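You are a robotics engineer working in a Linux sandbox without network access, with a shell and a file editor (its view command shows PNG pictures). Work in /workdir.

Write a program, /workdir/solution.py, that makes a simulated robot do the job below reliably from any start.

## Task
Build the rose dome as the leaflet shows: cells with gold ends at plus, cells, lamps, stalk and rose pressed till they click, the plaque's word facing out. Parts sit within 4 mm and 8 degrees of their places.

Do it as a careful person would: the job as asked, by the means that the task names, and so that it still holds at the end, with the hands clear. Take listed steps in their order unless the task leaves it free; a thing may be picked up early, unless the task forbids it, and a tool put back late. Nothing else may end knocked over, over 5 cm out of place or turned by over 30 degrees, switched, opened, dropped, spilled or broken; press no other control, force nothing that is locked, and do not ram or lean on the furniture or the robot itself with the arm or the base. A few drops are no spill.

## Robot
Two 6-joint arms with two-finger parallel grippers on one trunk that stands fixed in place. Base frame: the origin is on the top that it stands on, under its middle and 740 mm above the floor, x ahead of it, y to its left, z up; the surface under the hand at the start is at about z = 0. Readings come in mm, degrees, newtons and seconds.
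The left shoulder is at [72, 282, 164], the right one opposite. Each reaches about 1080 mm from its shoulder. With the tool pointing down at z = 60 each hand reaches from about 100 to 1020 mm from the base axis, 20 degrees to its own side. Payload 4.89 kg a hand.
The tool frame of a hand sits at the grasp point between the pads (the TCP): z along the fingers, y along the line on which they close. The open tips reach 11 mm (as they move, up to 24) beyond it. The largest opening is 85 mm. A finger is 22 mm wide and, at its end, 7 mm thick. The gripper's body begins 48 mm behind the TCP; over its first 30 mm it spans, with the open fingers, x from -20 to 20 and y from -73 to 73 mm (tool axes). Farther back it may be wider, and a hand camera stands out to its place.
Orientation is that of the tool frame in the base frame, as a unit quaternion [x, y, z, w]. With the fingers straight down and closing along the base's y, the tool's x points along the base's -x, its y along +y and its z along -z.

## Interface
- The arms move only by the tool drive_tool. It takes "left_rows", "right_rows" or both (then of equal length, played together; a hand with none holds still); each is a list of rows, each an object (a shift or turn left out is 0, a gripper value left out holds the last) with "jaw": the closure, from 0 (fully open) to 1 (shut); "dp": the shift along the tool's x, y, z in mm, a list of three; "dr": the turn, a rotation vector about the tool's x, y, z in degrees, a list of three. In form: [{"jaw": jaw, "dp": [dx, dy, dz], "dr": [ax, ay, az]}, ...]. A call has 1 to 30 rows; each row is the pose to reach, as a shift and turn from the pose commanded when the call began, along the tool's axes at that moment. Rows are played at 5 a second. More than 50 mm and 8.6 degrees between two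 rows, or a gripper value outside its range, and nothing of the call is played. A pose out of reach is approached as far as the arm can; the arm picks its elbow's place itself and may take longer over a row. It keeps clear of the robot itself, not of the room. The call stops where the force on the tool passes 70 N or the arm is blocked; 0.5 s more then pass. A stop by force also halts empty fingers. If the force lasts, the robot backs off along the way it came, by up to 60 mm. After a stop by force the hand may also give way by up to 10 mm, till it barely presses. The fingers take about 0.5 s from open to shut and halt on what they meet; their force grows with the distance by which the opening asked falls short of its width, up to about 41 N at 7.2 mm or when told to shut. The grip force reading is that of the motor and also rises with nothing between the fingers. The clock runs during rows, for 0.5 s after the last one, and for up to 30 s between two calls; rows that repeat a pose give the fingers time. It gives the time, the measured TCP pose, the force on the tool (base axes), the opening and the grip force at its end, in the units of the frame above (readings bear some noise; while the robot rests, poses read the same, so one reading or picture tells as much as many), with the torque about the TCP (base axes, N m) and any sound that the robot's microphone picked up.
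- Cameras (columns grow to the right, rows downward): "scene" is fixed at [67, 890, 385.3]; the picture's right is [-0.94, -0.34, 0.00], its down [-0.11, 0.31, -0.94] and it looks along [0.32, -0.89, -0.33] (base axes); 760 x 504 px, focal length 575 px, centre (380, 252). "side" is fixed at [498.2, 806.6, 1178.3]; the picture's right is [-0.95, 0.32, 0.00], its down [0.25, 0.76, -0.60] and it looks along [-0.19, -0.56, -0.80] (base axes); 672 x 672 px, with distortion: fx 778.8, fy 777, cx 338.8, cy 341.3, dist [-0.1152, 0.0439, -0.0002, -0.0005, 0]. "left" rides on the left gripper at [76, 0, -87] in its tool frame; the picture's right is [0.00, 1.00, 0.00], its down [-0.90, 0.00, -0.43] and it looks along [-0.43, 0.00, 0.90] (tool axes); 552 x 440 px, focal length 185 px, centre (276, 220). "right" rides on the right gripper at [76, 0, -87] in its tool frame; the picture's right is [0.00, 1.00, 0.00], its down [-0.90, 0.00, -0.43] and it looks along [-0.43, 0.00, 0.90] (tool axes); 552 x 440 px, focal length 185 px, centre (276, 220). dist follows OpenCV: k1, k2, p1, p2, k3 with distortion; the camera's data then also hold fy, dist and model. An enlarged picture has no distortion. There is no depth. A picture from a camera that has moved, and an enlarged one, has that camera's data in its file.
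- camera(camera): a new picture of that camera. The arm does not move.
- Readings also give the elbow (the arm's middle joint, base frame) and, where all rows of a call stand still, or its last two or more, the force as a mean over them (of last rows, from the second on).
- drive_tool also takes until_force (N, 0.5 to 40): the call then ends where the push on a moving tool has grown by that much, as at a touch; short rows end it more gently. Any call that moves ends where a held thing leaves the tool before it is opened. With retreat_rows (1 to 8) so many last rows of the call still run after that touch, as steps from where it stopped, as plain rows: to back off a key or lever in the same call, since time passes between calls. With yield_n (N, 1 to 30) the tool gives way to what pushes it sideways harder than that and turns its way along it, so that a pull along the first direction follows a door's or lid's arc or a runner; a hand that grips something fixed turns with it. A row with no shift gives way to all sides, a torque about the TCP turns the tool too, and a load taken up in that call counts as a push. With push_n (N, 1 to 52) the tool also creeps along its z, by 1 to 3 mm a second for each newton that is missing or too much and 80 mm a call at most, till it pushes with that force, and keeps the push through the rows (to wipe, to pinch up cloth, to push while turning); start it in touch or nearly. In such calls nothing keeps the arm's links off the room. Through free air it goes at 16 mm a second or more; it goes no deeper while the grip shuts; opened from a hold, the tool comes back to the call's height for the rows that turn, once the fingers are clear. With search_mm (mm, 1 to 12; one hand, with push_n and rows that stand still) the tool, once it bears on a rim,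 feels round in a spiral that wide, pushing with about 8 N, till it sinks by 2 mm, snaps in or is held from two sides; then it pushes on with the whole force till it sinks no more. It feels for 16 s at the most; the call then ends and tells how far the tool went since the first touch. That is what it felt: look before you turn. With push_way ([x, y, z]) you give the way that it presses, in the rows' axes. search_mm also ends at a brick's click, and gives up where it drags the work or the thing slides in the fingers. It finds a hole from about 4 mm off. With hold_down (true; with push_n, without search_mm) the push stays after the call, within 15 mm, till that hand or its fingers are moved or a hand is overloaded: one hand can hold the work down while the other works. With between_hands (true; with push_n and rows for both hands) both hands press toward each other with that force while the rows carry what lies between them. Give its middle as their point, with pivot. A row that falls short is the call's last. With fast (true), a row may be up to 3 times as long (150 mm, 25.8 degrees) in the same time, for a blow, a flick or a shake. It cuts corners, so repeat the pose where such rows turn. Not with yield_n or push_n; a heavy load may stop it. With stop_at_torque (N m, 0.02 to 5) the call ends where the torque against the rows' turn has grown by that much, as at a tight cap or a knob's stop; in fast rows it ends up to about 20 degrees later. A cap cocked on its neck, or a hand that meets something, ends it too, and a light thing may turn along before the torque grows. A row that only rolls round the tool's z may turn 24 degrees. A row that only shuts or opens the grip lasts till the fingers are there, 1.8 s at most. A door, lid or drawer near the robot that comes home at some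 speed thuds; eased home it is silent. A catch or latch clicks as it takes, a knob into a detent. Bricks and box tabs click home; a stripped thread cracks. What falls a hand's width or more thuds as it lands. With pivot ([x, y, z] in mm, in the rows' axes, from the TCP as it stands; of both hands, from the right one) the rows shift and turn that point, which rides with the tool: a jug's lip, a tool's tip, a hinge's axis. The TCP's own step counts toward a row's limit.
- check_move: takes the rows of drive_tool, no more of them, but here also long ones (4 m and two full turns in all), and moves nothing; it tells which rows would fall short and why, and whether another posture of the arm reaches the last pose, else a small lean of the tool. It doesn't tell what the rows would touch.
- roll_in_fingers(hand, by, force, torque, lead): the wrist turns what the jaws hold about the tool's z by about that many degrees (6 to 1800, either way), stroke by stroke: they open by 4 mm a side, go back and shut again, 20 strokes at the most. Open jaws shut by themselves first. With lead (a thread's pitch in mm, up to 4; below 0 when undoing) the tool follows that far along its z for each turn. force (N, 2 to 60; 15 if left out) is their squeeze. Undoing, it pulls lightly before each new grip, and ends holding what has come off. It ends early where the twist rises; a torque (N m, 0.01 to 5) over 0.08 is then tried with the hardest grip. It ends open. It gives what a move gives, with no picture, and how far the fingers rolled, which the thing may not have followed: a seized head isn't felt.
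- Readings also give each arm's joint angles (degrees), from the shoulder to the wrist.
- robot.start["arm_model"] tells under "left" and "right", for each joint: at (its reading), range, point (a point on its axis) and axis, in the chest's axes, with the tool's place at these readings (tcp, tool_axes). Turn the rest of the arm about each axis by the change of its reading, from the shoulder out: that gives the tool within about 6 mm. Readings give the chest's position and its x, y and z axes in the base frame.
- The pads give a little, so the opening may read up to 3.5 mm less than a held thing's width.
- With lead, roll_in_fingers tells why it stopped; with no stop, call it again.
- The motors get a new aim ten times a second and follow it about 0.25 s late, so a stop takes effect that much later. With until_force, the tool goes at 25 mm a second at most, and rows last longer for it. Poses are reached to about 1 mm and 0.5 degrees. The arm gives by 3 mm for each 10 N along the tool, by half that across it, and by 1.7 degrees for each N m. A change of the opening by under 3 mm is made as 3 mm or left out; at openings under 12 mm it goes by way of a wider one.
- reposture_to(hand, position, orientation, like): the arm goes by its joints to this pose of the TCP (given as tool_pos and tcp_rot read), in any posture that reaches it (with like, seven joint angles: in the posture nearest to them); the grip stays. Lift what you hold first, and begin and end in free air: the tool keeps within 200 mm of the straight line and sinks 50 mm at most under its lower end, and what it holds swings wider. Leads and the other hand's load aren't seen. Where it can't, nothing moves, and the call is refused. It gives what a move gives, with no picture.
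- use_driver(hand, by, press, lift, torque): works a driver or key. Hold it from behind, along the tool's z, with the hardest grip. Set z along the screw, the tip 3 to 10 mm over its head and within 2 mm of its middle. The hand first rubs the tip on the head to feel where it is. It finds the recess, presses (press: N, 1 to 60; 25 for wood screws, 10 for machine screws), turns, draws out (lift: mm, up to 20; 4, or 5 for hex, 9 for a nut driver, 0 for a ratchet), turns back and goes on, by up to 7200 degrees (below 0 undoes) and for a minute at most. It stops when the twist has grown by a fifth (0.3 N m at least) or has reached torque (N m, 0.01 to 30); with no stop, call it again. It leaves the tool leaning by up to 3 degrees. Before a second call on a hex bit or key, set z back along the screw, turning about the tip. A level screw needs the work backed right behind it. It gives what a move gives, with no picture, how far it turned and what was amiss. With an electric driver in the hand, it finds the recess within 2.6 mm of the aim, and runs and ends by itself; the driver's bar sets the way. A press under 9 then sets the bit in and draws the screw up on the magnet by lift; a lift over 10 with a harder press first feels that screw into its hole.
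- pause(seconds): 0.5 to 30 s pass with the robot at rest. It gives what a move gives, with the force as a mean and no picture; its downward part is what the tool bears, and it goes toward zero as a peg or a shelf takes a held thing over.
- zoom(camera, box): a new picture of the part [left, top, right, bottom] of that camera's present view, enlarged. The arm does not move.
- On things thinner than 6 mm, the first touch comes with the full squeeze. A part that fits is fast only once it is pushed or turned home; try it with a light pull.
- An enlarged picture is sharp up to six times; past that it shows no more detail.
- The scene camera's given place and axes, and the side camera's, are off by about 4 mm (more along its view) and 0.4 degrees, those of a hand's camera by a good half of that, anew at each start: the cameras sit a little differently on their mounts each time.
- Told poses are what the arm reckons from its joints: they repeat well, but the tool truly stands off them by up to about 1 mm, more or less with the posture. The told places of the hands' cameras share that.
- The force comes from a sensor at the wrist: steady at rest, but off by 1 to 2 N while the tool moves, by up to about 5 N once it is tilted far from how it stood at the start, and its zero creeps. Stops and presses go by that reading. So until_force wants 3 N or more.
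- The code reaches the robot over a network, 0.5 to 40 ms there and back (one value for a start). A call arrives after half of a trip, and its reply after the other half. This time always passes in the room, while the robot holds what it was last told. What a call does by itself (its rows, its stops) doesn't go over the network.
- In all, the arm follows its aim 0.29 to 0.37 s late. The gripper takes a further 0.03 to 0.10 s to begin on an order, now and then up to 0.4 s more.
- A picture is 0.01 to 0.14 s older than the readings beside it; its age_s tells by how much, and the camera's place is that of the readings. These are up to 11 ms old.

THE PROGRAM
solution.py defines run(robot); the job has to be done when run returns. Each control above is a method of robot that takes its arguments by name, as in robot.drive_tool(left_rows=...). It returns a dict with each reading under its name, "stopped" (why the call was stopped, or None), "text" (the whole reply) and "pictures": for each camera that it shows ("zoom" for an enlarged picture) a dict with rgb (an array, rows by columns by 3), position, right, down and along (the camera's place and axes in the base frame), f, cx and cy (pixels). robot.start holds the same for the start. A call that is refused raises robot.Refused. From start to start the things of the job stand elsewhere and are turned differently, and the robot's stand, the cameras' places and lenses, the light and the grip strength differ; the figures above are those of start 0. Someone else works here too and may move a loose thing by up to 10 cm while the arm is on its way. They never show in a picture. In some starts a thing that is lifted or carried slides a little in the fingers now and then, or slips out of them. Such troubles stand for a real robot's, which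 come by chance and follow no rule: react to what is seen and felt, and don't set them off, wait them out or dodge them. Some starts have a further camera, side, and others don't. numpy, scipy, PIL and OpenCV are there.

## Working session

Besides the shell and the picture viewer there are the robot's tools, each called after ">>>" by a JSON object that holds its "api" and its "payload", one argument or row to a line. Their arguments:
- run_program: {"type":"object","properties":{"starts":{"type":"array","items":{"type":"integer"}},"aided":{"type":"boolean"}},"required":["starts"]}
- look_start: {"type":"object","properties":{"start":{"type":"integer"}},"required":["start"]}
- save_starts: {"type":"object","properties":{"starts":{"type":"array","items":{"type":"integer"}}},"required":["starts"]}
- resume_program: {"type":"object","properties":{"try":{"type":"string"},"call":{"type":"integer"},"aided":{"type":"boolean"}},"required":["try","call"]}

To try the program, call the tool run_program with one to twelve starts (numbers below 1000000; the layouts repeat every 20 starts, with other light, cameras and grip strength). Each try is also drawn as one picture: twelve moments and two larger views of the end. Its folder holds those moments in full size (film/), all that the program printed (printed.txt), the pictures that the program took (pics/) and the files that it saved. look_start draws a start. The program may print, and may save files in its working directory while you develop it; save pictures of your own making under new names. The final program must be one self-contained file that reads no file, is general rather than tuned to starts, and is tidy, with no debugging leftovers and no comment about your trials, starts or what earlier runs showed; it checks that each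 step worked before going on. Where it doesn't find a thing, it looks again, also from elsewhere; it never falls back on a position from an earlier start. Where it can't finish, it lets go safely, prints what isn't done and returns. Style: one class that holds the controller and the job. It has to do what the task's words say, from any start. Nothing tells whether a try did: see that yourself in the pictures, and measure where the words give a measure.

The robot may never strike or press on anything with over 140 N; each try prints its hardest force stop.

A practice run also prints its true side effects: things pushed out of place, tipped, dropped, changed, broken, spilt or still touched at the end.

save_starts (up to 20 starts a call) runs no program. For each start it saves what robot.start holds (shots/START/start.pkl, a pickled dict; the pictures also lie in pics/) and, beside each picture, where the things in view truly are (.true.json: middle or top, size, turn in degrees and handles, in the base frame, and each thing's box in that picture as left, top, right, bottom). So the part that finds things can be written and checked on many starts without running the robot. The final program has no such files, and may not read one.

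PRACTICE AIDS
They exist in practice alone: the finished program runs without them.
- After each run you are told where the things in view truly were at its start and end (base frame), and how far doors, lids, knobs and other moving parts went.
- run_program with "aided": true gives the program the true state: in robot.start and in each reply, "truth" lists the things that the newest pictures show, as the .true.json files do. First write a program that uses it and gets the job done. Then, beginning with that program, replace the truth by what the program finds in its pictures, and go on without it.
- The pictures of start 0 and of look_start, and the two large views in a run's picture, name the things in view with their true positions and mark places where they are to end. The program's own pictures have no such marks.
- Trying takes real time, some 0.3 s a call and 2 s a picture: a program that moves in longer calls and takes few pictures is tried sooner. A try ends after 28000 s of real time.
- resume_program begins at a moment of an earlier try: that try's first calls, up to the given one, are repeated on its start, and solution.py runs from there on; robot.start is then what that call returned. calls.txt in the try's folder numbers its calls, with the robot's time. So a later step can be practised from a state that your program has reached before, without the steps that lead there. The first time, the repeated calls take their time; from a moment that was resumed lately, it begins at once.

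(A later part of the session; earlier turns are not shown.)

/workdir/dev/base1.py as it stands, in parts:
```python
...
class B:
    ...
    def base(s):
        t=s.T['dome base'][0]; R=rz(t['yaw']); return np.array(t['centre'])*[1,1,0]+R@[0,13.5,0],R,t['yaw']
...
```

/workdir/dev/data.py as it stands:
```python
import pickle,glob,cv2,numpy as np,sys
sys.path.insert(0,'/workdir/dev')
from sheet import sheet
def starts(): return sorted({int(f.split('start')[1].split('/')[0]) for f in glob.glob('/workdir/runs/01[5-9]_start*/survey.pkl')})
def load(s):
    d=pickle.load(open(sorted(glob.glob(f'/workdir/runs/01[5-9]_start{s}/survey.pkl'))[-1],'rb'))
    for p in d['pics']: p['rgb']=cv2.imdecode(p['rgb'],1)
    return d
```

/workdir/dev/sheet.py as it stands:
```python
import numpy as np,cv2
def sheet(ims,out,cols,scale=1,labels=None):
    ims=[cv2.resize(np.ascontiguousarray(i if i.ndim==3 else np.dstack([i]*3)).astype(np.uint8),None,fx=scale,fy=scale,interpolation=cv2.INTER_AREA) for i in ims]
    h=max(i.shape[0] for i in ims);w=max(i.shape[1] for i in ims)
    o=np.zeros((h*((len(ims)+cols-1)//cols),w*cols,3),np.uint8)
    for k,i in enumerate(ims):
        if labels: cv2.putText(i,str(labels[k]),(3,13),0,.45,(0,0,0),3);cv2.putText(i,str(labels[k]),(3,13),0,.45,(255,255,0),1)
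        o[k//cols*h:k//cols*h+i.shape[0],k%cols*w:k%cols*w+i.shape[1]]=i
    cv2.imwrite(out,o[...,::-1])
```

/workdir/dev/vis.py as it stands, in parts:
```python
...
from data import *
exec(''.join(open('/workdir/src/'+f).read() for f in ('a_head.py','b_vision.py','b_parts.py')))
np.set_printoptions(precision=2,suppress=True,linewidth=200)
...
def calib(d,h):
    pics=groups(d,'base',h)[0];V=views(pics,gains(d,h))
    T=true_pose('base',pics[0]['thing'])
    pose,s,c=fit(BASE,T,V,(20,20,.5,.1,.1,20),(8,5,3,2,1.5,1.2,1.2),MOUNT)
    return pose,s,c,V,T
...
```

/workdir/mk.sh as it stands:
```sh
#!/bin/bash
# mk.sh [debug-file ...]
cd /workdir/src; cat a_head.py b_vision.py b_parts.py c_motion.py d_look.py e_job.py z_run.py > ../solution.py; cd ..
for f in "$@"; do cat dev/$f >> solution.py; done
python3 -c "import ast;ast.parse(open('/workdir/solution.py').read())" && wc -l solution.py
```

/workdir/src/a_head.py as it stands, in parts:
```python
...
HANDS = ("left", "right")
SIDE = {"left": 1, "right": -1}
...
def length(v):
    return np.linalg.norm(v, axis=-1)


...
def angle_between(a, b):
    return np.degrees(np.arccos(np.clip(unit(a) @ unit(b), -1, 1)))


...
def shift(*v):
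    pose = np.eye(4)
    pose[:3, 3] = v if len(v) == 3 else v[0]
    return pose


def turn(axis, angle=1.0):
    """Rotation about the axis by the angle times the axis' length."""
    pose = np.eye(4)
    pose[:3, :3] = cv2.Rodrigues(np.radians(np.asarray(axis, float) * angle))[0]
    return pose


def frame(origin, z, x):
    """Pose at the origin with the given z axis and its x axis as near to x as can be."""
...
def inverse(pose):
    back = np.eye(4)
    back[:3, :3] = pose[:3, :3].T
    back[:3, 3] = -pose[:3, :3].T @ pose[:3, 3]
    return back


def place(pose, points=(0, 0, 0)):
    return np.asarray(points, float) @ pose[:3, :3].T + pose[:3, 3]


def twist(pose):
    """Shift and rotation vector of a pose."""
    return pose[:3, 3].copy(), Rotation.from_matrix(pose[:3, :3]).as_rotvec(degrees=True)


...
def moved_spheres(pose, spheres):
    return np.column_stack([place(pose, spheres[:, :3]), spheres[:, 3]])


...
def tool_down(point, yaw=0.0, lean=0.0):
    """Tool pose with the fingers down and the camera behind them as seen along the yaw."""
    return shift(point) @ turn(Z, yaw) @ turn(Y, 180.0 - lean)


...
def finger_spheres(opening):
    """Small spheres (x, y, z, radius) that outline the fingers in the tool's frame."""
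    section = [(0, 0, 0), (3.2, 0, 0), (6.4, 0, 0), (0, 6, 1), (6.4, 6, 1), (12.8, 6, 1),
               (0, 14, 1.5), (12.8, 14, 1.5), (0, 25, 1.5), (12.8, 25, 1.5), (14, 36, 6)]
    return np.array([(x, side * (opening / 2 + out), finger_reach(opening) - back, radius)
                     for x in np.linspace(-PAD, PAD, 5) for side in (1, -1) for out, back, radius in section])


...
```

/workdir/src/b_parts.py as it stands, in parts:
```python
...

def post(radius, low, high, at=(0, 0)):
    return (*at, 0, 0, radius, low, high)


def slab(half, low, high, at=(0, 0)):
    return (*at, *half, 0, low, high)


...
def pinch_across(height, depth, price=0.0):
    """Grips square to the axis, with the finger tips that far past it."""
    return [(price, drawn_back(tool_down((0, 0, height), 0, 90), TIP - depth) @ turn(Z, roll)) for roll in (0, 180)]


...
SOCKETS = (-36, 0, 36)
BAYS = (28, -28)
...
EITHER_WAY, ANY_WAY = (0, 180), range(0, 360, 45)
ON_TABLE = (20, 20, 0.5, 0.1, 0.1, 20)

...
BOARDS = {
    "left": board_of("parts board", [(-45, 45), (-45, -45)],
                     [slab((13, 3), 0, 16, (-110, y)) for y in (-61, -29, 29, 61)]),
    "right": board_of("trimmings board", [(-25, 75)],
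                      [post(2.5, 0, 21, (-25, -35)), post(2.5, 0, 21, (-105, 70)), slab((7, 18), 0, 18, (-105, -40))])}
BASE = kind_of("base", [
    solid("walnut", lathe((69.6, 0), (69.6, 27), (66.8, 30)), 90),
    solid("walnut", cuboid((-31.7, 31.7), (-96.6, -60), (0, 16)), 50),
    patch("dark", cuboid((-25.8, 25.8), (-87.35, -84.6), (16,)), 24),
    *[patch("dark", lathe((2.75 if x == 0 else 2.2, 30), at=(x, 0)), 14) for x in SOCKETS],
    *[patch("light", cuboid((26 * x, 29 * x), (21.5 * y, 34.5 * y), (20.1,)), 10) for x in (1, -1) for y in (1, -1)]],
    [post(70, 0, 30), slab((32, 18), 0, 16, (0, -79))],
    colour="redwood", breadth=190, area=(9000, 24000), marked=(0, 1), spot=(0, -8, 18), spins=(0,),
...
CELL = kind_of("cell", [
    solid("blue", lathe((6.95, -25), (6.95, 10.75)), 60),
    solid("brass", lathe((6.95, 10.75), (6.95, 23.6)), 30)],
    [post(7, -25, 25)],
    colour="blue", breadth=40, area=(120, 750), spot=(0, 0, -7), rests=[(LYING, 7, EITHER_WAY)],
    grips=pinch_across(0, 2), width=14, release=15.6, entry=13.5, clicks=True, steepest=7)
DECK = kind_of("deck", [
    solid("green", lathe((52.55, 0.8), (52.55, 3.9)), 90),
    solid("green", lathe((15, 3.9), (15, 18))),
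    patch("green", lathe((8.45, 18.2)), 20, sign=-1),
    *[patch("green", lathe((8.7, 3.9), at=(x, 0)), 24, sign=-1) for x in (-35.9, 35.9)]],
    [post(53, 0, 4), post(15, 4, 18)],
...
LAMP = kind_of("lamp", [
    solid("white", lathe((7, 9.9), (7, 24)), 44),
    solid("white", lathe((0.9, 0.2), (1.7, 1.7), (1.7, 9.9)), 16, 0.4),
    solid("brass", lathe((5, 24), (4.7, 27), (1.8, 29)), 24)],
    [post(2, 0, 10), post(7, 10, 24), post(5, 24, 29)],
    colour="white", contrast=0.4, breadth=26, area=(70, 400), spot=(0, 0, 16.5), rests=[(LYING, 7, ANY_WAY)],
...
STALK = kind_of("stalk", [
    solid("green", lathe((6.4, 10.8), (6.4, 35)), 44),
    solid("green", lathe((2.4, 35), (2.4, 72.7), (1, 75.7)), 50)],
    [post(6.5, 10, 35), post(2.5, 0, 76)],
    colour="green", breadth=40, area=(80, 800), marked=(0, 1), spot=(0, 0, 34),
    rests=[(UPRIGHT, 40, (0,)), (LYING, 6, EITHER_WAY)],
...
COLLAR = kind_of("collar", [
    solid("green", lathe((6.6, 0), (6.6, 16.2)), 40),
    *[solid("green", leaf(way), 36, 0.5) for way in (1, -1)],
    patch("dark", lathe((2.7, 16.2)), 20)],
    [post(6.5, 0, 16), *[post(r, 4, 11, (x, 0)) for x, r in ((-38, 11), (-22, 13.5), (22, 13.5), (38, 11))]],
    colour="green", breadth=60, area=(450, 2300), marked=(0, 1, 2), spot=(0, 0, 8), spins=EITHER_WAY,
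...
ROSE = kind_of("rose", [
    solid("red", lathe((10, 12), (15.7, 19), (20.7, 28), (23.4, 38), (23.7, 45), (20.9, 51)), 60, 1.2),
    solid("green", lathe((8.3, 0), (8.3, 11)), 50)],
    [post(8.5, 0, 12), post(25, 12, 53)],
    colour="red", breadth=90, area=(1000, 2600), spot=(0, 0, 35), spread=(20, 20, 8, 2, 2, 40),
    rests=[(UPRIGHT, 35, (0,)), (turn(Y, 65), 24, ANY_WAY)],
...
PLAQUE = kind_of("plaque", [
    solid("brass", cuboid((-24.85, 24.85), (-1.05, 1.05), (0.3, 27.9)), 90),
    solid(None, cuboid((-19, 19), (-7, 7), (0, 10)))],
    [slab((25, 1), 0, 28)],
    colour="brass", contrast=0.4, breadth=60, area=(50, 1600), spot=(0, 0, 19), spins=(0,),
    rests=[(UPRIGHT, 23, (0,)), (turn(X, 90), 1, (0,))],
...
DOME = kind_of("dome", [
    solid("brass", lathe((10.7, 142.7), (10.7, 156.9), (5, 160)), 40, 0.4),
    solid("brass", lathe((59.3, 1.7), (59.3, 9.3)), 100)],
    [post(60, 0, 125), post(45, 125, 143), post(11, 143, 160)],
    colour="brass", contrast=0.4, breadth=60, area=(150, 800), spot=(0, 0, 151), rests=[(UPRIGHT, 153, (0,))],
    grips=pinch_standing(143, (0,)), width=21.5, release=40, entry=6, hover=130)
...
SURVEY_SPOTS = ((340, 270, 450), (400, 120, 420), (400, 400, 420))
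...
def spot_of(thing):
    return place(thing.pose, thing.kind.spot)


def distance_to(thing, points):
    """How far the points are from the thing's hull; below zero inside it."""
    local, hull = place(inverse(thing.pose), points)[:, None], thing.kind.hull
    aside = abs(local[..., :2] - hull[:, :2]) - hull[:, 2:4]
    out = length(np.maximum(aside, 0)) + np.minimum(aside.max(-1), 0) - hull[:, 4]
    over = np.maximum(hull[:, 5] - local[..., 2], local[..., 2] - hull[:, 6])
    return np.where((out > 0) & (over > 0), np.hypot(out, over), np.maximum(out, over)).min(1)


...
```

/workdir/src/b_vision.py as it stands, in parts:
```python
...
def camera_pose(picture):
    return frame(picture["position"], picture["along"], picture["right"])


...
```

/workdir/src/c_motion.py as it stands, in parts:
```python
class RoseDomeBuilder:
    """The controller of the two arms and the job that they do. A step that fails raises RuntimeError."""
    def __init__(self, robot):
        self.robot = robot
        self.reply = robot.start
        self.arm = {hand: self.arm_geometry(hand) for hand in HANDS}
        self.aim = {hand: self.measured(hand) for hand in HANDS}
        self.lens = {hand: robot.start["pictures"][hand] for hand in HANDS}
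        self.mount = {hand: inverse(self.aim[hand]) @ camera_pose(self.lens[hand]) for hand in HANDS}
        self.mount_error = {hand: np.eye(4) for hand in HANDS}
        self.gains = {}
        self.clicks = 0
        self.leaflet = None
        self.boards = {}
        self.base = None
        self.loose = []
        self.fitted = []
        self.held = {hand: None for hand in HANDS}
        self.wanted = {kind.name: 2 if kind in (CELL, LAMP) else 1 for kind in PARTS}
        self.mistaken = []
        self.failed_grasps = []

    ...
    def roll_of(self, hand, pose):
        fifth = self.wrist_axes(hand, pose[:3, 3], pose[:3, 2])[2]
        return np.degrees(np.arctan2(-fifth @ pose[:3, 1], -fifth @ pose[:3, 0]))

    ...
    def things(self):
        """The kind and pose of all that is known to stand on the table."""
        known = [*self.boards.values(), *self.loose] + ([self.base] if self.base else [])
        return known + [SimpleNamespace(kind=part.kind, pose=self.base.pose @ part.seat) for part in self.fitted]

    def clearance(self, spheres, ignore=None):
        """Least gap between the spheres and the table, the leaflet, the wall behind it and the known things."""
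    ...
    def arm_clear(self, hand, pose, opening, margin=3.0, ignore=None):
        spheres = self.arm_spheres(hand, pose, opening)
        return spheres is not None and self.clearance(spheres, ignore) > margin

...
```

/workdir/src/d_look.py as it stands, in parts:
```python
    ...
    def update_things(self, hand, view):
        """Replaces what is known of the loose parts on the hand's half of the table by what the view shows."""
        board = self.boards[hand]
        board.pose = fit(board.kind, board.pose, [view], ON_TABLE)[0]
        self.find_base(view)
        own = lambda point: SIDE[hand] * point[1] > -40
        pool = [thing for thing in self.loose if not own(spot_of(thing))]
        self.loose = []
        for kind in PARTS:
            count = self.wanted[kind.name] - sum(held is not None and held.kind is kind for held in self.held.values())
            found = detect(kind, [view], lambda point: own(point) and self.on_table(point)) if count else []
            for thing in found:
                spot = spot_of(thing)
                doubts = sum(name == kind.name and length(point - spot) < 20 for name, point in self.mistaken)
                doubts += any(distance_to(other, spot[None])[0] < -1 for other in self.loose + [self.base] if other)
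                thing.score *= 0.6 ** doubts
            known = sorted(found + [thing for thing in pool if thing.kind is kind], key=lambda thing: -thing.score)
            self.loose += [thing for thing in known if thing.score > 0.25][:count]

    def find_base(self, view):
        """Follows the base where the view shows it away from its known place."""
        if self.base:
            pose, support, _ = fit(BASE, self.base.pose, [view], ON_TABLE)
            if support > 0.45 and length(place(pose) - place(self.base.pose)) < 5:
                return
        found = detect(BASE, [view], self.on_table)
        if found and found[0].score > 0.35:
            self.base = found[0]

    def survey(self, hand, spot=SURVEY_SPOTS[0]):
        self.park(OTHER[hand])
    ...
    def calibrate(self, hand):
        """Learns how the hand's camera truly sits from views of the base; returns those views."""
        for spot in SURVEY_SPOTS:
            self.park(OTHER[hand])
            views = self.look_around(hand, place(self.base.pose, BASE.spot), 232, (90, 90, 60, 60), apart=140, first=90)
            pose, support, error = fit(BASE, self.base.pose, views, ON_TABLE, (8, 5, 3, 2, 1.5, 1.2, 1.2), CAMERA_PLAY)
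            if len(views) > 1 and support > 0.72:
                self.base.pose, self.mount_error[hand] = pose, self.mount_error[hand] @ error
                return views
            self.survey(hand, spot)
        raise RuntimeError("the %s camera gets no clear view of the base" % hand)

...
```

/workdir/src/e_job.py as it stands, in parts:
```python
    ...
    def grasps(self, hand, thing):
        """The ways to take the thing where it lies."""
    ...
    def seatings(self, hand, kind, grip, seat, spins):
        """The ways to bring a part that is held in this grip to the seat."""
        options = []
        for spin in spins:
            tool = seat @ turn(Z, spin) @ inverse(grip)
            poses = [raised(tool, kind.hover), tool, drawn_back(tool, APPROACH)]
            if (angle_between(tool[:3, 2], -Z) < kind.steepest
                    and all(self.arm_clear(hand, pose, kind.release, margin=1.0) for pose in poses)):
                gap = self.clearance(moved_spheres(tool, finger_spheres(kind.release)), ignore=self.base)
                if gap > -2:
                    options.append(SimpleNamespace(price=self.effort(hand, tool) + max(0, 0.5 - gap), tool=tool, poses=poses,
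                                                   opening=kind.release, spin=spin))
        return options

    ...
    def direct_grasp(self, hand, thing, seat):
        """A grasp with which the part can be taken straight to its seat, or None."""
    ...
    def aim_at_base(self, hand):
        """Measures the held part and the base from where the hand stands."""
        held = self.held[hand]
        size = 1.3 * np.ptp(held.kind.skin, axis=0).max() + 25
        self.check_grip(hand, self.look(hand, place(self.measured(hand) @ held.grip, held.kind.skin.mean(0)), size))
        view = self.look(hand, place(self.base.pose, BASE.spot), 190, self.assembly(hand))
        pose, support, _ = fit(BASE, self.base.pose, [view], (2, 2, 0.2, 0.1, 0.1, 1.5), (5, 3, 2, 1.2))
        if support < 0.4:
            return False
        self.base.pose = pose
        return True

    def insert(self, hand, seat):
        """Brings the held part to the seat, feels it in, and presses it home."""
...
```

```bash
cd /workdir/runs/019_start7; grep -v "check:" log.txt | head -70 | cut -c1-200; ls *.jpg; cat > /workdir/dev/js.py <<'EOF'
import sys,glob,cv2,os
sys.path.insert(0,'/workdir/dev')
from sheet import sheet
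# js.py cols scale patterns...
cols,scale=int(sys.argv[1]),float(sys.argv[2])
fs=sorted(f for p in sys.argv[3:] for f in glob.glob(p))
ims=[];labs=[]
for f in fs:
    im=cv2.imread(f)[...,::-1]
    n=max(1,round(im.shape[1]/552))
    w=im.shape[1]//n
    for k in range(n): ims.append(im[:,k*w:(k+1)*w]);labs.append((os.path.dirname(f).split('start')[-1]+' ' if '/' in f else '')+os.path.basename(f)[1:-4])
sheet(ims,'/tmp/a.png',cols,scale,labs)
EOF
python3 /workdir/dev/js.py 3 0.9 'v*pick*' 'v*check*' 'v*aim*'
```

```text
#12 t8 r9 update_things left 
  -> deck[489 361  15]0.92 cell[250 252  13]0.88 cell[250 342  12]0.78 stalk[252 337  44]0.60 lamp[513 214  12]0.76 lamp[311 204  12]0.74
#12 t8 r11 update_things right 
  -> dome[ 440 -245  161]0.65 deck[489 361  15]0.92 rose[ 215 -183   38]0.82 collar[ 310 -310   15]0.91 cell[250 252  13]0.88 cell[250 342  12]0.78 stalk[ 330 -189   44]0.80 lamp[513 214  12]0.76 lamp
#12 t8 r12 calibrate right
  #27 calibrate base sup 0.91 moved [-4.6 -3.9  0. ] [0.  0.  0.1] [305.8   0.7  15.6] err [-0.2  0.7  0.6] tilt 0.0/0 dyaw -0.4
#27 t39 r32 calibrate left
  #41 calibrate base sup 0.93 moved [-0.2  0.6  0.3] [ 0.  -0.  -0.1] [305.2   0.9  15.9] err [-0.8  0.9  0.9] tilt 0.0/0 dyaw -0.5
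#41 t67 r50 try_part cell  0
#47 t72 r54 update_things left 
  -> dome[ 440 -245  161]0.65 deck[489 361  12]0.93 rose[ 215 -183   38]0.82 collar[ 310 -310   15]0.91 cell[251 253  13]0.88 cell[251 344  12]0.78 stalk[ 330 -189   44]0.80 lamp[311 205  12]0.83 lamp
  #60 examine cell sup 0.84 moved [-3.8 -0.3 -0.3] [-0.1 -1.3 11.7] [250.7 245.8  16.1] err [-0.3  0.8  1.1] tilt 90.7/11
  #60 examine cell sup 0.86 moved [ 0. -0.  0.] [ 0.   0.1 -4.5] [250.7 245.8  16.1] err [-0.3  0.8  1.1] tilt 90.9/11
#60 t87 r66 direct_grasp left cell 
  -> price 0.9 open 26 tilt 1 az 90
#62 t87 r66 pick left cell 
    #64 l [252.8 247.8  86.9] F [ 0.6 -0.1  0.2] w 26.3 0.0  
    #65 l [250.9 245.4  82.6] F [0.9 0.3 0.1] w 26.3 0.0  
  #66 pick cell sup 0.87 moved [-0.   0.4  0.6] [ 0.1 -0.  -0. ] [251.1 245.2  16.1] err [0.1 0.2 1.1] tilt 90.8/11
    #67 l [251.1 245.   56.5] F [ 0.4 -0.1  0.3] w 26.3 0.0  
    #68 l [250.9 244.8  38.9] F [ 0.2 -0.3  0.8] w 26.3 0.0  
    #69 l [250.9 244.9  39. ] F [ 0.8 -0.1  0.7] w 14.0 31.8  
    #70 l [250.8 245.1  78.4] F [ 0.8  0.1 -0.2] w 14.0 31.2  
#70 t105 r77 insert left 
    #73 l [277.9  82.9  97.2] F [ 0.8  0.  -0.1] w 14.0 32.0  
    #74 l [270.1  23.3  66.9] F [ 0.7 -0.2  0. ] w 0.0 25.8  stopped in row 12 (left hand): the held thing left the tool; the commanded pose is now the measured one
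  !! insert the left hand was stopped: stopped in row 12 (left hand): the held thing left the tool; the commanded pose is now the measured one
  !! try_part the left hand was stopped: stopped in row 12 (left hand): the held thing left the tool; the commanded pose is now the measured one
#74 t113 r86 recover
#76 t116 r88 try_part cell  1
#82 t121 r92 update_things left 
  -> dome[ 440 -245  161]0.65 deck[489 361  12]0.93 rose[ 215 -183   38]0.82 collar[ 310 -310   15]0.91 cell[251 343  12]0.85 cell[283  16  11]0.34 stalk[ 330 -189   44]0.80 lamp[312 205  11]0.79 lamp
  #91 examine cell sup 0.75 moved [-7.3  2.5  2.6] [-3.1 -7.3  0.3] [286.7  24.3  19.4] err [-0.3  1.3  1.4] tilt 77.9/130
  #91 examine cell sup 0.75 moved [-0. -0.  0.] [ 0.   0.  -4.5] [286.7  24.3  19.4] err [-0.3  1.3  1.4] tilt 78.0/130
#91 t134 r100 direct_grasp left cell 
  #104 examine cell sup 0.75 moved [ 0.6 -0.8 -0.4] [0.3 0.1 1.1] [287.2  23.6  18.7] err [0.2 0.6 0.7] tilt 78.0/130
  #104 examine cell sup 0.8 moved [-0.1  0.1  0. ] [0.1 0.1 4.5] [287.2  23.6  18.8] err [0.2 0.6 0.8] tilt 78.0/130
#104 t154 r112 direct_grasp right cell 
  !! try_part the cell can't be taken as it lies
#104 t154 r112 recover
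#106 t157 r114 try_part cell  2
#114 t166 r120 update_things left 
  -> dome[ 440 -245  161]0.65 deck[489 361  13]0.90 rose[ 215 -183   38]0.82 collar[ 310 -310   15]0.91 cell[251 343  13]0.79 cell[283  15  11]0.33 stalk[ 330 -189   44]0.80 lamp[512 214  12]0.75 lamp
  #130 examine cell sup 0.88 moved [-3.6 -0.4 -0.2] [ 0.1 -2.8  2.8] [250.8 335.8  15.7] err [-0.2  0.8  0.7] tilt 90.6/11
  #130 examine cell sup 0.84 moved [-0. -0. -0.] [ 0.  -0.1  1.3] [250.8 335.9  15.7] err [-0.2  0.9  0.7] tilt 90.5/11
#130 t184 r133 direct_grasp left cell 
  #157 examine cell sup 0.88 moved [-0.   0.6  0.4] [-0.3 -0.1  9.3] [251.4 335.4  15.7] err [0.4 0.4 0.7] tilt 90.5/11
  #157 examine cell sup 0.88 moved [-0.   0.1 -0. ] [0.  0.  3.9] [251.4 335.4  15.7] err [0.4 0.4 0.7] tilt 90.5/11
#157 t207 r151 direct_grasp right cell 
  !! try_part the cell can't be taken as it lies
#157 t207 r151 recover
#159 t211 r152 try_part cell  3
#168 t222 r160 update_things left 
  -> dome[ 440 -245  161]0.65 deck[489 361  13]0.93 rose[ 215 -183   38]0.82 collar[ 310 -310   15]0.91 cell[251 343  13]0.81 cell[283  15  11]0.36 stalk[ 330 -189   44]0.80 lamp[311 205  12]0.82 lamp
  #177 examine cell sup 0.62 moved [-8.2  3.1  3.1] [-2.9 -7.6 -9. ] [286.4  24.7  20.3] err [-0.6  1.7  2.3] tilt 77.7/130
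  #177 examine cell sup 0.63 moved [-0.2  0.   0.1] [-0.1 -0.1 -1.3] [286.3  24.8  20.3] err [-0.7  1.8  2.3] tilt 77.8/130
#177 t234 r169 direct_grasp left cell 
  #190 examine cell sup 0.8 moved [ 1.3 -1.2 -0.6] [ -0.    0.2 -18.4] [287.2  23.8  18.9] err [0.2 0.8 0.9] tilt 78.0/130
  #190 examine cell sup 0.78 moved [-0.  0.  0.] [-0.1 -0.   3.7] [287.1  23.8  18.9] err [0.1 0.8 0.9] tilt 78.1/130
#190 t254 r181 direct_grasp right cell 
  !! try_part the cell can't be taken as it lies
#190 t254 r181 recover
#192 t258 r183 try_part cell  4
#200 t266 r189 update_things left 
  -> dome[ 440 -245  161]0.65 deck[489 361  12]0.94 rose[ 215 -183   38]0.82 collar[ 310 -310   15]0.91 cell[251 344  12]0.79 cell[283  16  11]0.33 stalk[ 330 -189   44]0.80 lamp[311 205  11]0.83 lamp
  #216 examine cell sup 0.89 moved [-3.3 -0.4  0.7] [ 0.   1.6 -0.1] [250.9 336.   15.9] err [-0.1  1.   0.9] tilt 90.6/11
  #216 examine cell sup 0.86 moved [-0.  0. -0.] [ 0.  -0.2 -0.5] [250.9 336.   15.9] err [-0.1  1.   0.9] tilt 90.5/11
#216 t284 r203 direct_grasp left cell 
  #243 examine cell sup 0.89 moved [0.5 0.3 0.6] [-0.2 -0.2  6. ] [251.2 335.4  15.4] err [0.2 0.4 0.4] tilt 90.4/11
  #243 examine cell sup 0.9 moved [-0.1  0.  -0. ] [0.  0.1 6.2] [251.2 335.4  15.4] err [0.2 0.4 0.4] tilt 90.4/11
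v0027_calibrate_base.jpg
v0041_calibrate_base.jpg
v0060_examine_cell.jpg
v0066_pick_cell.jpg
v0091_examine_cell.jpg
v0104_examine_cell.jpg
v0130_examine_cell.jpg
v0157_examine_cell.jpg
v0177_examine_cell.jpg
v0190_examine_cell.jpg
v0216_examine_cell.jpg
v0243_examine_cell.jpg
```

View /tmp/a.png

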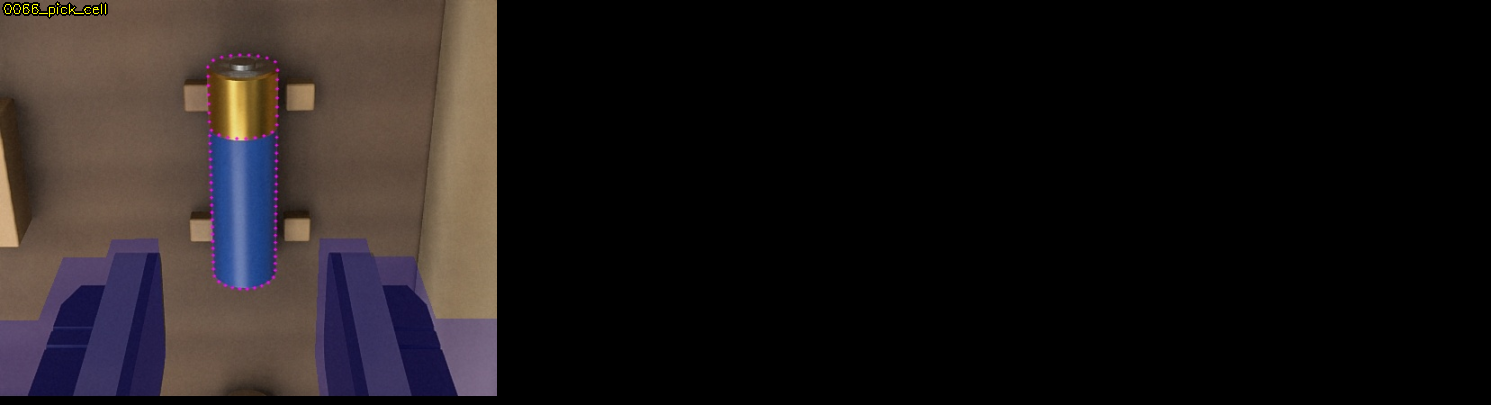

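```bash
cd /workdir; cat > /tmp/t3.py <<'EOF'
import sys;sys.path.insert(0,'/workdir/dev')
from vis import *
R=[]
for s in starts():
    d=load(s)
    for h in HANDS:
        pose,sup,c,V,T=calib(d,h)
        R.append([*(place(pose)-place(T)),*twist(c)[0],*twist(c)[1],sup])
R=np.array(R);print(R[0::2].mean(0),R[0::2].std(0),R[1::2].mean(0),R[1::2].std(0),sep='\n')
EOF
python3 /tmp/t3.py; cut -c1-150 runs/009_start7/printed.txt | head -40
```

```text
[-0.06  0.06  0.25  0.3  -0.57  1.01 -0.12 -0.    0.01  0.91]
[0.91 0.92 0.16 0.87 1.35 3.02 0.1  0.12 0.23 0.01]
[-0.05  0.16 -0.11 -0.09 -0.07  0.63 -0.09 -0.02  0.    0.91]
[0.73 0.51 0.14 1.03 1.25 2.66 0.14 0.1  0.18 0.01]
[294.5513507    7.15391007   0.        ]
move l t25 [270.9  21.8  40. ] err [-0.2  0.   0. ] 0.2 F [1.0, 0.2, -0.5] w 14.0 31.6 stopped in row 10 (left hand): TOUCH {'stopped in row 10 (left 
pause l t26 [270.9  21.8  40. ] err [-0.2  0.   0. ] 0.2 F [0.5, -0.1, -0.6] w 14.0 31.2  
  TRUTH battery cell [([251.0, 335.0, 15.0], -90.0, 11, [7.0, 23.0]), ([271.0, 22.0, 18.0], 58.0, 11, [10.0, 27.0])]
move l t27 [270.9  21.8  40. ] err [-0.2  0.   2.5] 0.2 F [-1.0, 1.3, 5.9] w 14.0 31.7  
move l t29 [270.8  21.8  38.8] err [-0.3  0.   3.8] 0.2 F [-1.4, 2.0, 9.4] w 14.0 32.3  
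move l t30 [271.   21.8  35.7] err [-0.1  0.   3.2] 0.2 F [-1.1, 1.5, 6.2] w 14.0 32.1  {'heard': 'snap'}
move l t31 [270.4  21.8  35.2] err [-0.7  0.   5.2] 0.2 F [-1.9, 3.0, 11.4] w 14.0 31.1  
  TRUTH battery cell [([251.0, 335.0, 15.0], -90.0, 11, [7.0, 23.0]), ([271.0, 22.0, 13.0], 58.0, 11, [5.0, 22.0])]
jaw 18 l t33 [270.4  22.5  35.1] err [-0.7  0.7  5.1] 0.2 F [-1.7, 1.8, 1.3] w 16.6 0.0  
move l t35 [271.4  22.2  70.7] err [0.3 0.4 0.7] 0.2 F [0.6, 0.3, -0.7] w 18.0 0.2  
  TRUTH battery cell [([251.0, 335.0, 15.0], -90.0, 11, [7.0, 23.0]), ([264.0, 27.0, 13.0], 57.0, 0, [6.0, 20.0])]
  TRUTH dome base [([298.0, 4.0, 15.0], 56.0, 0, [0.0, 30.0])]
jaw 0 l t36 [271.4  22.3  70.6] err [0.3 0.5 0.6] 0.2 F [0.7, 0.5, -0.5] w 0.0 25.6  
move l t40 [270.   22.5  44.1] err [-1.1  0.7  0. ] 0.2 F [0.9, 0.1, 0.0] w 0.0 25.8 stopped in row 16 (left hand): TOUCH {'stopped in row 16 (left ha
pause l t41 [270.5  22.2  44.5] err [-0.6  0.4  0.4] 0.2 F [-2.4, 1.3, 1.9] w 0.0 25.5  
move l t42 [270.1  22.4  43.6] err [-1.   0.6  1.5] 0.2 F [-1.6, 1.5, 3.1] w 0.0 25.4  
move l t44 [270.3  22.3  43.3] err [-0.8  0.5  3.2] 0.2 F [-4.8, 1.5, 8.4] w 0.0 26.1  
move l t45 [270.3  22.3  43.3] err [-0.8  0.5  5.2] 0.3 F [-5.8, 2.8, 14.2] w 0.0 25.7  
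move l t46 [270.2  22.3  43.2] err [-0.9  0.5  7.1] 0.2 F [-7.4, 3.5, 19.4] w 0.0 25.7  
move l t47 [270.3  22.3  43.2] err [-0.8  0.5  9.1] 0.2 F [-8.3, 4.5, 25.5] w 0.0 25.4  
move l t48 [270.2  22.3  43.1] err [-0.9  0.5 11. ] 0.3 F [-9.7, 6.1, 31.2] w 0.0 25.9  
move l t50 [270.2  22.3  43.1] err [-0.9  0.5 13. ] 0.3 F [-11.3, 7.6, 36.6] w 0.0 26.5  
move l t51 [270.4  22.1 100.1] err [-0.7  0.3  0.1] 0.3 F [0.8, -0.3, 0.2] w 0.0 26.3  
  TRUTH battery cell [([251.0, 335.0, 15.0], -90.0, 11, [7.0, 23.0]), ([264.0, 27.0, 13.0], 57.0, 2, [6.0, 20.0])]
  TRUTH dome base [([299.0, 4.0, 15.0], 56.0, 0, [0.0, 30.0])]
move l t54 [350.2 149.9 150.6] err [ 0.2 -0.1  0.6] 0.4 F [0.4, 0.3, 0.1] w 0.0 25.7  
move l t74 [318.1  -6.8  48.2] err [0.1 0.7 0. ] 0.2 F [0.6, -0.1, 0.6] w 14.0 32.3 stopped in row 6 (left hand): TOUCH {'stopped in row 6 (left hand)
pause l t75 [318.1  -6.9  48.4] err [0.1 0.6 0.2] 0.2 F [0.4, -0.1, 0.5] w 14.0 32.7  
  TRUTH battery cell [([318.0, -6.0, 27.0], 58.0, 7, [18.0, 36.0]), ([264.0, 27.0, 13.0], 57.0, 2, [6.0, 21.0])]
jaw 18 l t76 [317.2  -7.2  48.6] err [-0.8  0.3  0.4] 0.2 F [0.5, 0.3, 0.6] w 18.0 0.0  
move l t78 [317.2  -7.2  88.4] err [-0.8  0.3  0.2] 0.2 F [0.6, 0.5, -0.2] w 18.0 0.2  
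  TRUTH battery cell [([319.0, -8.0, 23.0], 59.0, 21, [11.0, 36.0]), ([264.0, 27.0, 13.0], 57.0, 2, [6.0, 21.0])]
  TRUTH dome base [([299.0, 4.0, 15.0], 56.0, 0, [0.0, 30.0])]
jaw 0 l t79 [317.2  -7.2  88.4] err [-0.8  0.3  0.2] 0.2 F [0.5, -0.1, -0.2] w 0.0 25.3  
move l t83 [317.7  -7.2  57.1] err [-0.3  0.3  0.5] 0.2 F [1.1, 0.3, 0.8] w 0.0 26.5  
move l t84 [317.8  -7.4  56.1] err [-0.2  0.1  0. ] 0.2 F [0.6, -0.3, 1.5] w 0.0 25.7 stopped in row 4 (left hand): TOUCH {'stopped in row 4 (left han
pause l t85 [317.8  -7.4  56.1] err [-0.2  0.1  0. ] 0.2 F [0.8, -0.4, 1.5] w 0.0 25.7  
move l t87 [318.1  -7.5  55.8] err [ 0.1 -0.   1.7] 0.2 F [0.2, 0.4, 5.7] w 0.0 22.1  
move l t88 [318.   -7.5  55.7] err [ 0.  -0.   3.6] 0.4 F [-1.0, -1.1, 10.4] w 0.0 21.9  
```

```bash
cd /workdir; python3 - <<'EOF'
import re
def sub(p,*pairs):
    p='/workdir/src/'+p;s=open(p).read()
    for a,b in zip(pairs[::2],pairs[1::2]):
        assert s.count(a)==1,(p,a,s.count(a))
        s=s.replace(a,b)
    open(p,'w').write(s)
open('/workdir/dev/ed.py','w').write('''def sub(p,*pairs):
    p='/workdir/'+(p if '/' in p else 'src/'+p);s=open(p).read()
    for a,b in zip(pairs[::2],pairs[1::2]):
        assert s.count(a)==1,(p,a,s.count(a))
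        s=s.replace(a,b)
    open(p,'w').write(s)
''')
sub('b_parts.py','''def post(radius, low, high, at=(0, 0)):
    return (*at, 0, 0, radius, low, high)''','''def post(radius, low, high, at=(0, 0), bore=None):
    return (*at, 0, 0, radius, low, high, radius - bore if bore else np.inf)''',
'return (*at, *half, 0, low, high)','return (*at, *half, 0, low, high, np.inf)',
'''    over = np.maximum(hull[:, 5]''','''    out = np.maximum(out, -out - hull[:, 7])
    over = np.maximum(hull[:, 5]''',
'''    [post(70, 0, 30), slab((32, 18), 0, 16, (0, -79))],''','''    [post(70, 0, 6), post(70, 0, 24, bore=49), post(70, 0, 30, bore=61), slab((32, 14), 0, 16, (0, -83)),
     *[post(8, 0, 30, (x, 0)) for x in SOCKETS]],''',
'pinch_across(0, 2)','pinch_across(0, 4.5)','release=15.6','release=15',
'ON_TABLE = (20, 20, 0.5, 0.1, 0.1, 20)','ON_TABLE = (20, 20, 0.01, 0.01, 0.01, 20)')
sub('d_look.py','''                doubts += any(distance_to(other, spot[None])[0] < -1 for other in self.loose + [self.base] if other)
''','''                doubts += any(distance_to(other, spot[None])[0] < -1 for other in self.loose)
                doubts += self.base is not None and length((spot - place(self.base.pose))[:2]) < 70
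''','if thing.score > 0.25]','if thing.score > (0.2 if kind is self.sought else 0.45)]',
'(2, 2, 0.2, 0.1, 0.1, 1.5)'if 0 else '''            self.base = found[0]
''','''            self.base = found[0]
            self.base.pose[2, 3] = 0
''')
sub('c_motion.py','''        self.mistaken = []
''','''        self.sought = None
        self.mistaken = []
''')
sub('e_job.py','(2, 2, 0.2, 0.1, 0.1, 1.5)','(2, 2, 0.01, 0.01, 0.01, 1.5)',', ignore=self.base)',')',
'''        for spot in SURVEY_SPOTS:
            known =''','''        self.sought = kind
        for spot in SURVEY_SPOTS:
            known =''')
EOF
./mk.sh x_debug.py
```

```text
1270 solution.py
```

>>> {"api": "run_program", "payload": {
  "starts": [7],
  "aided": true
}}

```text
start 7: the program ran to its end; ended at 324 s after 233 calls; force stops 0; side effects: none; picture: runs/020_start7/film.png
truly, at the start (base frame, mm): dome base middle [306.0, 0.0, 15.0], turned 58.0 degrees; moss deck middle [489.0, 360.0, 17.0], turned 158.0 degrees; rose leaf collar middle [310.0, -313.0, 17.0], turned -112.0 degrees; brass plaque middle [249.0, -309.0, 22.0], turned -90.0 degrees; clear dome middle [440.0, -249.0, 88.0], turned -109.0 degrees; battery cell middle [251.0, 335.0, 15.0], turned -90.0 degrees; battery cell middle [251.0, 245.0, 15.0], turned -90.0 degrees; lamp plug middle [312.0, 202.0, 15.0], turned -164.0 degrees; lamp plug middle [512.0, 214.0, 15.0], turned -105.0 degrees; rose stalk middle [329.0, -195.0, 48.0], turned -90.0 degrees; velvet rose head middle [217.0, -189.0, 35.0], turned 111.0 degrees; rose dome leaflet middle [635.0, 5.0, 133.0], turned -90.0 degrees; rose dome parts board middle [360.0, 290.0, 10.0], turned -90.0 degrees; rose dome trimmings board middle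 [354.0, -270.0, 11.0], turned -90.0 degrees
truly, at the end (base frame, mm): dome base middle [306.0, 0.0, 15.0], turned 58.0 degrees; moss deck middle [489.0, 360.0, 17.0], turned 158.0 degrees; rose leaf collar middle [310.0, -313.0, 17.0], turned -112.0 degrees; brass plaque middle [249.0, -309.0, 22.0], turned -90.0 degrees; clear dome middle [440.0, -249.0, 88.0], turned -109.0 degrees; battery cell middle [251.0, 335.0, 15.0], turned -90.0 degrees; battery cell middle [251.0, 245.0, 15.0], turned -90.0 degrees; lamp plug middle [312.0, 202.0, 15.0], turned -164.0 degrees; lamp plug middle [512.0, 214.0, 15.0], turned -105.0 degrees; rose stalk middle [329.0, -195.0, 48.0], turned -90.0 degrees; velvet rose head middle [217.0, -189.0, 35.0], turned 111.0 degrees; rose dome parts board middle [360.0, 290.0, 10.0], turned -90.0 degrees; rose dome leaflet middle [635.0, 5.0, 133.0], turned -90.0 degrees
the cell can't be taken as it lies
the cell can't be taken as it lies
the cell can't be taken as it lies
the cell can't be taken as it lies
the cell can't be taken as it lies
in run
    try: b.build()
         ~~~~~~~^^
  File "solution.py", line 1175, in build
    self.fit_part(kind, seat)
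    ~~~~~~~~~~~~~^^^^^^^^^^^^
  File "solution.py", line 1164, in fit_part
    raise RuntimeError("the %s could not be fitted" % kind.name)
RuntimeError: the cell could not be fitted
```

```bash
cd /workdir; cat > dev/mock.py <<'EOF'
import sys;sys.path.insert(0,'/workdir/dev')
from data import *
import time
exec(''.join(open('/workdir/src/'+f).read() for f in ('a_head.py','b_vision.py','b_parts.py','c_motion.py','d_look.py','e_job.py')))
np.set_printoptions(precision=1,suppress=True,linewidth=200)
NAMES={'dome base':BASE,'battery cell':CELL,'lamp plug':LAMP,'moss deck':DECK,'rose stalk':STALK,'rose leaf collar':COLLAR,'velvet rose head':ROSE,'brass plaque':PLAQUE,'clear dome':DOME}
def true_pose(K,t):
    c=np.array(t['centre']);T=shift(c)@turn(Z,t['yaw'])
    if K is BASE: return T@shift(0,13.5,-15)
    if K is CELL: return T@turn(Y,90)
    if K is LAMP: P=T@turn(X,90)@shift(0,0,-14.5); return frame(place(P),P[:3,2],-Z)
    return T@shift(0,0,-t['size'][2]/2)
def builder(s):
    d=load(s);st=dict(d['start']);st['pictures']={}
    for h in HANDS:
        p=[p for p in d['pics'] if p['tag']=='full' and p['hand']==h][0]
        T=shift(st[h+'_tool_pos']);T[:3,:3]=Rotation.from_quat(st[h+'_tcp_rot']).as_matrix()
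        C=T@inverse(p['tool'])@camera_pose(p)
        st['pictures'][h]=dict(p,position=C[:3,3],right=C[:3,0],along=C[:3,2])
    r=SimpleNamespace(start=st,check_move=lambda **k:dict(text='every row is in reach'))
    b=RoseDomeBuilder(r)
    for h in HANDS: b.aim[h]=tool_down((340,270*SIDE[h],300))
    for t in d['truth'].values():
        P=shift(np.array(t['centre'])*(1,1,0))@turn(Z,t['yaw']+90)
        if 'leaflet' in t['name']: b.leaflet=P@shift(-96,0,0)
        elif 'board' in t['name']:
            h='left' if 'parts' in t['name'] else 'right'; b.boards[h]=SimpleNamespace(kind=BOARDS[h],pose=P)
        elif t['name']=='dome base': b.base=SimpleNamespace(kind=BASE,pose=true_pose(BASE,t))
        else:
            K=NAMES[t['name']];P=true_pose(K,t)
            if not any(o.kind is K and length(place(o.pose)-place(P))<75 and K not in (CELL,LAMP) or o.kind is K and length(place(o.pose)-place(P))<8 for o in b.loose): b.loose.append(SimpleNamespace(kind=K,pose=P,score=1))
    return b
STEPS=[(CELL, frame((0, bay, 13.5), X, -Z)) for bay in BAYS]+[(DECK, shift(0, 0, 24)), (LAMP, shift(SOCKETS[0], 0, 20)), (LAMP, shift(SOCKETS[2], 0, 20)),(STALK, shift(0, 0, 20)), (COLLAR, shift(0, 0, 54.5)), (ROSE, shift(0, 0, 85.5)),(PLAQUE, shift(0, -86, 6)), (DOME, shift(0, 0, 24))]
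if __name__=='__main__':
  for s in map(int,sys.argv[1:]) if sys.argv[1:] else starts():
    b=builder(s);o=[];t0=time.time()
    for K,seat in STEPS:
        th=[t for t in b.loose if t.kind is K][0];h='left' if spot_of(th)[1]>0 else 'right'
        g=b.direct_grasp(h,th,seat)
        o.append('%s:%s'%(K.name[:2],'%.1f'%g.price if g else 'NONE(%d)'%len(b.grasps(h,th))))
        b.loose=[t for t in b.loose if t is not th];b.fitted.append(SimpleNamespace(kind=K,seat=seat))
    print(s,*o,'%.0fs'%(time.time()-t0))
EOF
python3 dev/mock.py 27 24; cat > /tmp/t4.py <<'EOF'
import sys;sys.path.insert(0,'/workdir/dev')
from mock import *
b=builder(27)
K,seat=STEPS[0]
tool=b.base.pose@seat@K.grips[0][1]
S=moved_spheres(tool,finger_spheres(15));g=distance_to(b.base,S[:,:3])-S[:,3]
for i in np.argsort(g)[:5]: print(finger_spheres(15)[i],place(inverse(b.base.pose),S[i,:3]),g[i])
EOF
python3 /tmp/t4.py
```

```text
27 ce:NONE(6) ce:NONE(8) de:0.6 la:NONE(14) la:NONE(10) st:0.0 co:0.4 ro:0.1 pl:2.9 do:0.1 8s
24 ce:NONE(4) ce:NONE(6) de:0.2 la:NONE(6) la:8.6 st:0.1 co:0.5 ro:0.0 pl:2.7 do:0.0 9s
[-11.   20.3  10.1   1.5] [11.  48.3 22.9] -2.036754031728819
[11.  20.3 10.1  1.5] [-11.   48.3  22.9] -2.0367540317288118
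[  0.  -20.3  10.1   1.5] [ 0.   7.7 22.9] -1.8000000000000114
[-11.   20.3  18.1   1. ] [11.  48.3 14.9] -1.5367540317288189
[11.  20.3 18.1  1. ] [-11.   48.3  14.9] -1.5367540317288118
```

```bash
cd /workdir; cat > /tmp/t4.py <<'EOF'
import sys;sys.path.insert(0,'/workdir/dev')
from mock import *
b=builder(27)
b.fitted=[SimpleNamespace(kind=K,seat=s) for K,s in STEPS[:3]]
K,seat=STEPS[3]
for pr,grip in K.grips[:4]:
  print([round(b.clearance(moved_spheres(b.base.pose@seat@turn(Z,a)@grip,finger_spheres(22))),1) for a in range(0,181,15)])
  print([int(b.arm_clear('left',b.base.pose@seat@turn(Z,a)@grip,22,1)) for a in range(0,360,15)])
tool=b.base.pose@seat@K.grips[0][1]
S=moved_spheres(tool,finger_spheres(22))
for t in b.things():
  g=distance_to(t,S[:,:3])-S[:,3];i=np.argmin(g)
  if g[i]<2: print(t.kind.name,finger_spheres(22)[i],place(inverse(b.base.pose),S[i,:3]),g[i])
for th in [t for t in b.loose if t.kind is LAMP]:
  print(spot_of(th),th.pose[:3,2],[(round(g.price,1),round(angle_between(g.tool[:3,2],-Z)),g.opening) for g in b.grasps('left',th)])
  for pr,grip in K.grips[:4]: print(b.arm_clear('left',th.pose@grip,26), b.clearance(moved_spheres(th.pose@grip,finger_spheres(26)),ignore=th), round(b.roll_of('left',th.pose@grip)))
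EOF
python3 /tmp/t4.py
```

```text
[np.float64(1.3), np.float64(1.3), np.float64(1.3), np.float64(1.3), np.float64(1.3), np.float64(0.1), np.float64(-2.0), np.float64(-4.8), np.float64(-7.5), np.float64(-6.7), np.float64(-2.1), np.float64(-1.9), np.float64(1.3)]
[1, 1, 1, 1, 1, 0, 1, 1, 1, 1, 1, 1, 1, 1, 1, 1, 1, 1, 1, 1, 1, 1, 1, 1]
[np.float64(1.3), np.float64(1.3), np.float64(1.3), np.float64(1.3), np.float64(1.3), np.float64(1.3), np.float64(-2.1), np.float64(-4.9), np.float64(-7.0), np.float64(-5.7), np.float64(-3.2), np.float64(-1.8), np.float64(1.3)]
[1, 0, 1, 1, 0, 0, 1, 1, 1, 1, 1, 1, 1, 1, 1, 1, 1, 1, 1, 1, 1, 1, 1, 1]
[np.float64(1.3), np.float64(1.3), np.float64(1.3), np.float64(1.3), np.float64(1.2), np.float64(-0.4), np.float64(-2.1), np.float64(-4.8), np.float64(-7.8), np.float64(-7.2), np.float64(-1.6), np.float64(-1.4), np.float64(1.3)]
[1, 1, 1, 1, 1, 0, 1, 1, 1, 1, 1, 1, 1, 1, 1, 1, 1, 1, 1, 1, 1, 1, 1, 1]
[np.float64(1.3), np.float64(1.3), np.float64(1.3), np.float64(1.3), np.float64(1.3), np.float64(1.3), np.float64(-1.7), np.float64(-5.0), np.float64(-6.4), np.float64(-4.5), np.float64(-3.6), np.float64(-1.2), np.float64(1.3)]
[0, 0, 1, 1, 0, 0, 0, 1, 1, 1, 1, 1, 1, 1, 1, 1, 1, 1, 1, 1, 1, 1, 1, 1]
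deck [11.  11.  23.9  0. ] [-49.3  11.   29.3] 1.2757772228311417
[311.4 203.9  15. ] [-0.3  1.   0. ] [(np.float64(0.6), 0, 26), (np.float64(5.2), 15, 26), (np.float64(4.8), 15, 21), (np.float64(5.3), 15, 18), (np.float64(5.2), 15, 26), (np.float64(4.9), 15, 21), (np.float64(5.3), 15, 18), (np.float64(0.3), 0, 26), (np.float64(4.9), 15, 26), (np.float64(4.6), 15, 21), (np.float64(5.0), 15, 18), (np.float64(4.8), 15, 26), (np.float64(4.5), 15, 21), (np.float64(4.9), 15, 18)]
False 0.34255319148935826 40
False 1.073366614948768 55
False -2.041517636138934 30
False 0.19496034239296267 70
[510.1 213.5  15. ] [-1.   0.3  0. ] [(np.float64(5.4), 15, 26), (np.float64(5.1), 15, 21), (np.float64(5.5), 15, 18), (np.float64(0.0), 0, 26), (np.float64(4.7), 15, 26), (np.float64(4.3), 15, 21), (np.float64(4.8), 15, 18), (np.float64(4.6), 15, 26), (np.float64(4.3), 15, 21), (np.float64(4.7), 15, 18)]
False 1.3425531914893654 174
False 1.3755290163694411 173
False 1.3159632131322496 175
False 1.4050883686071884 173
```

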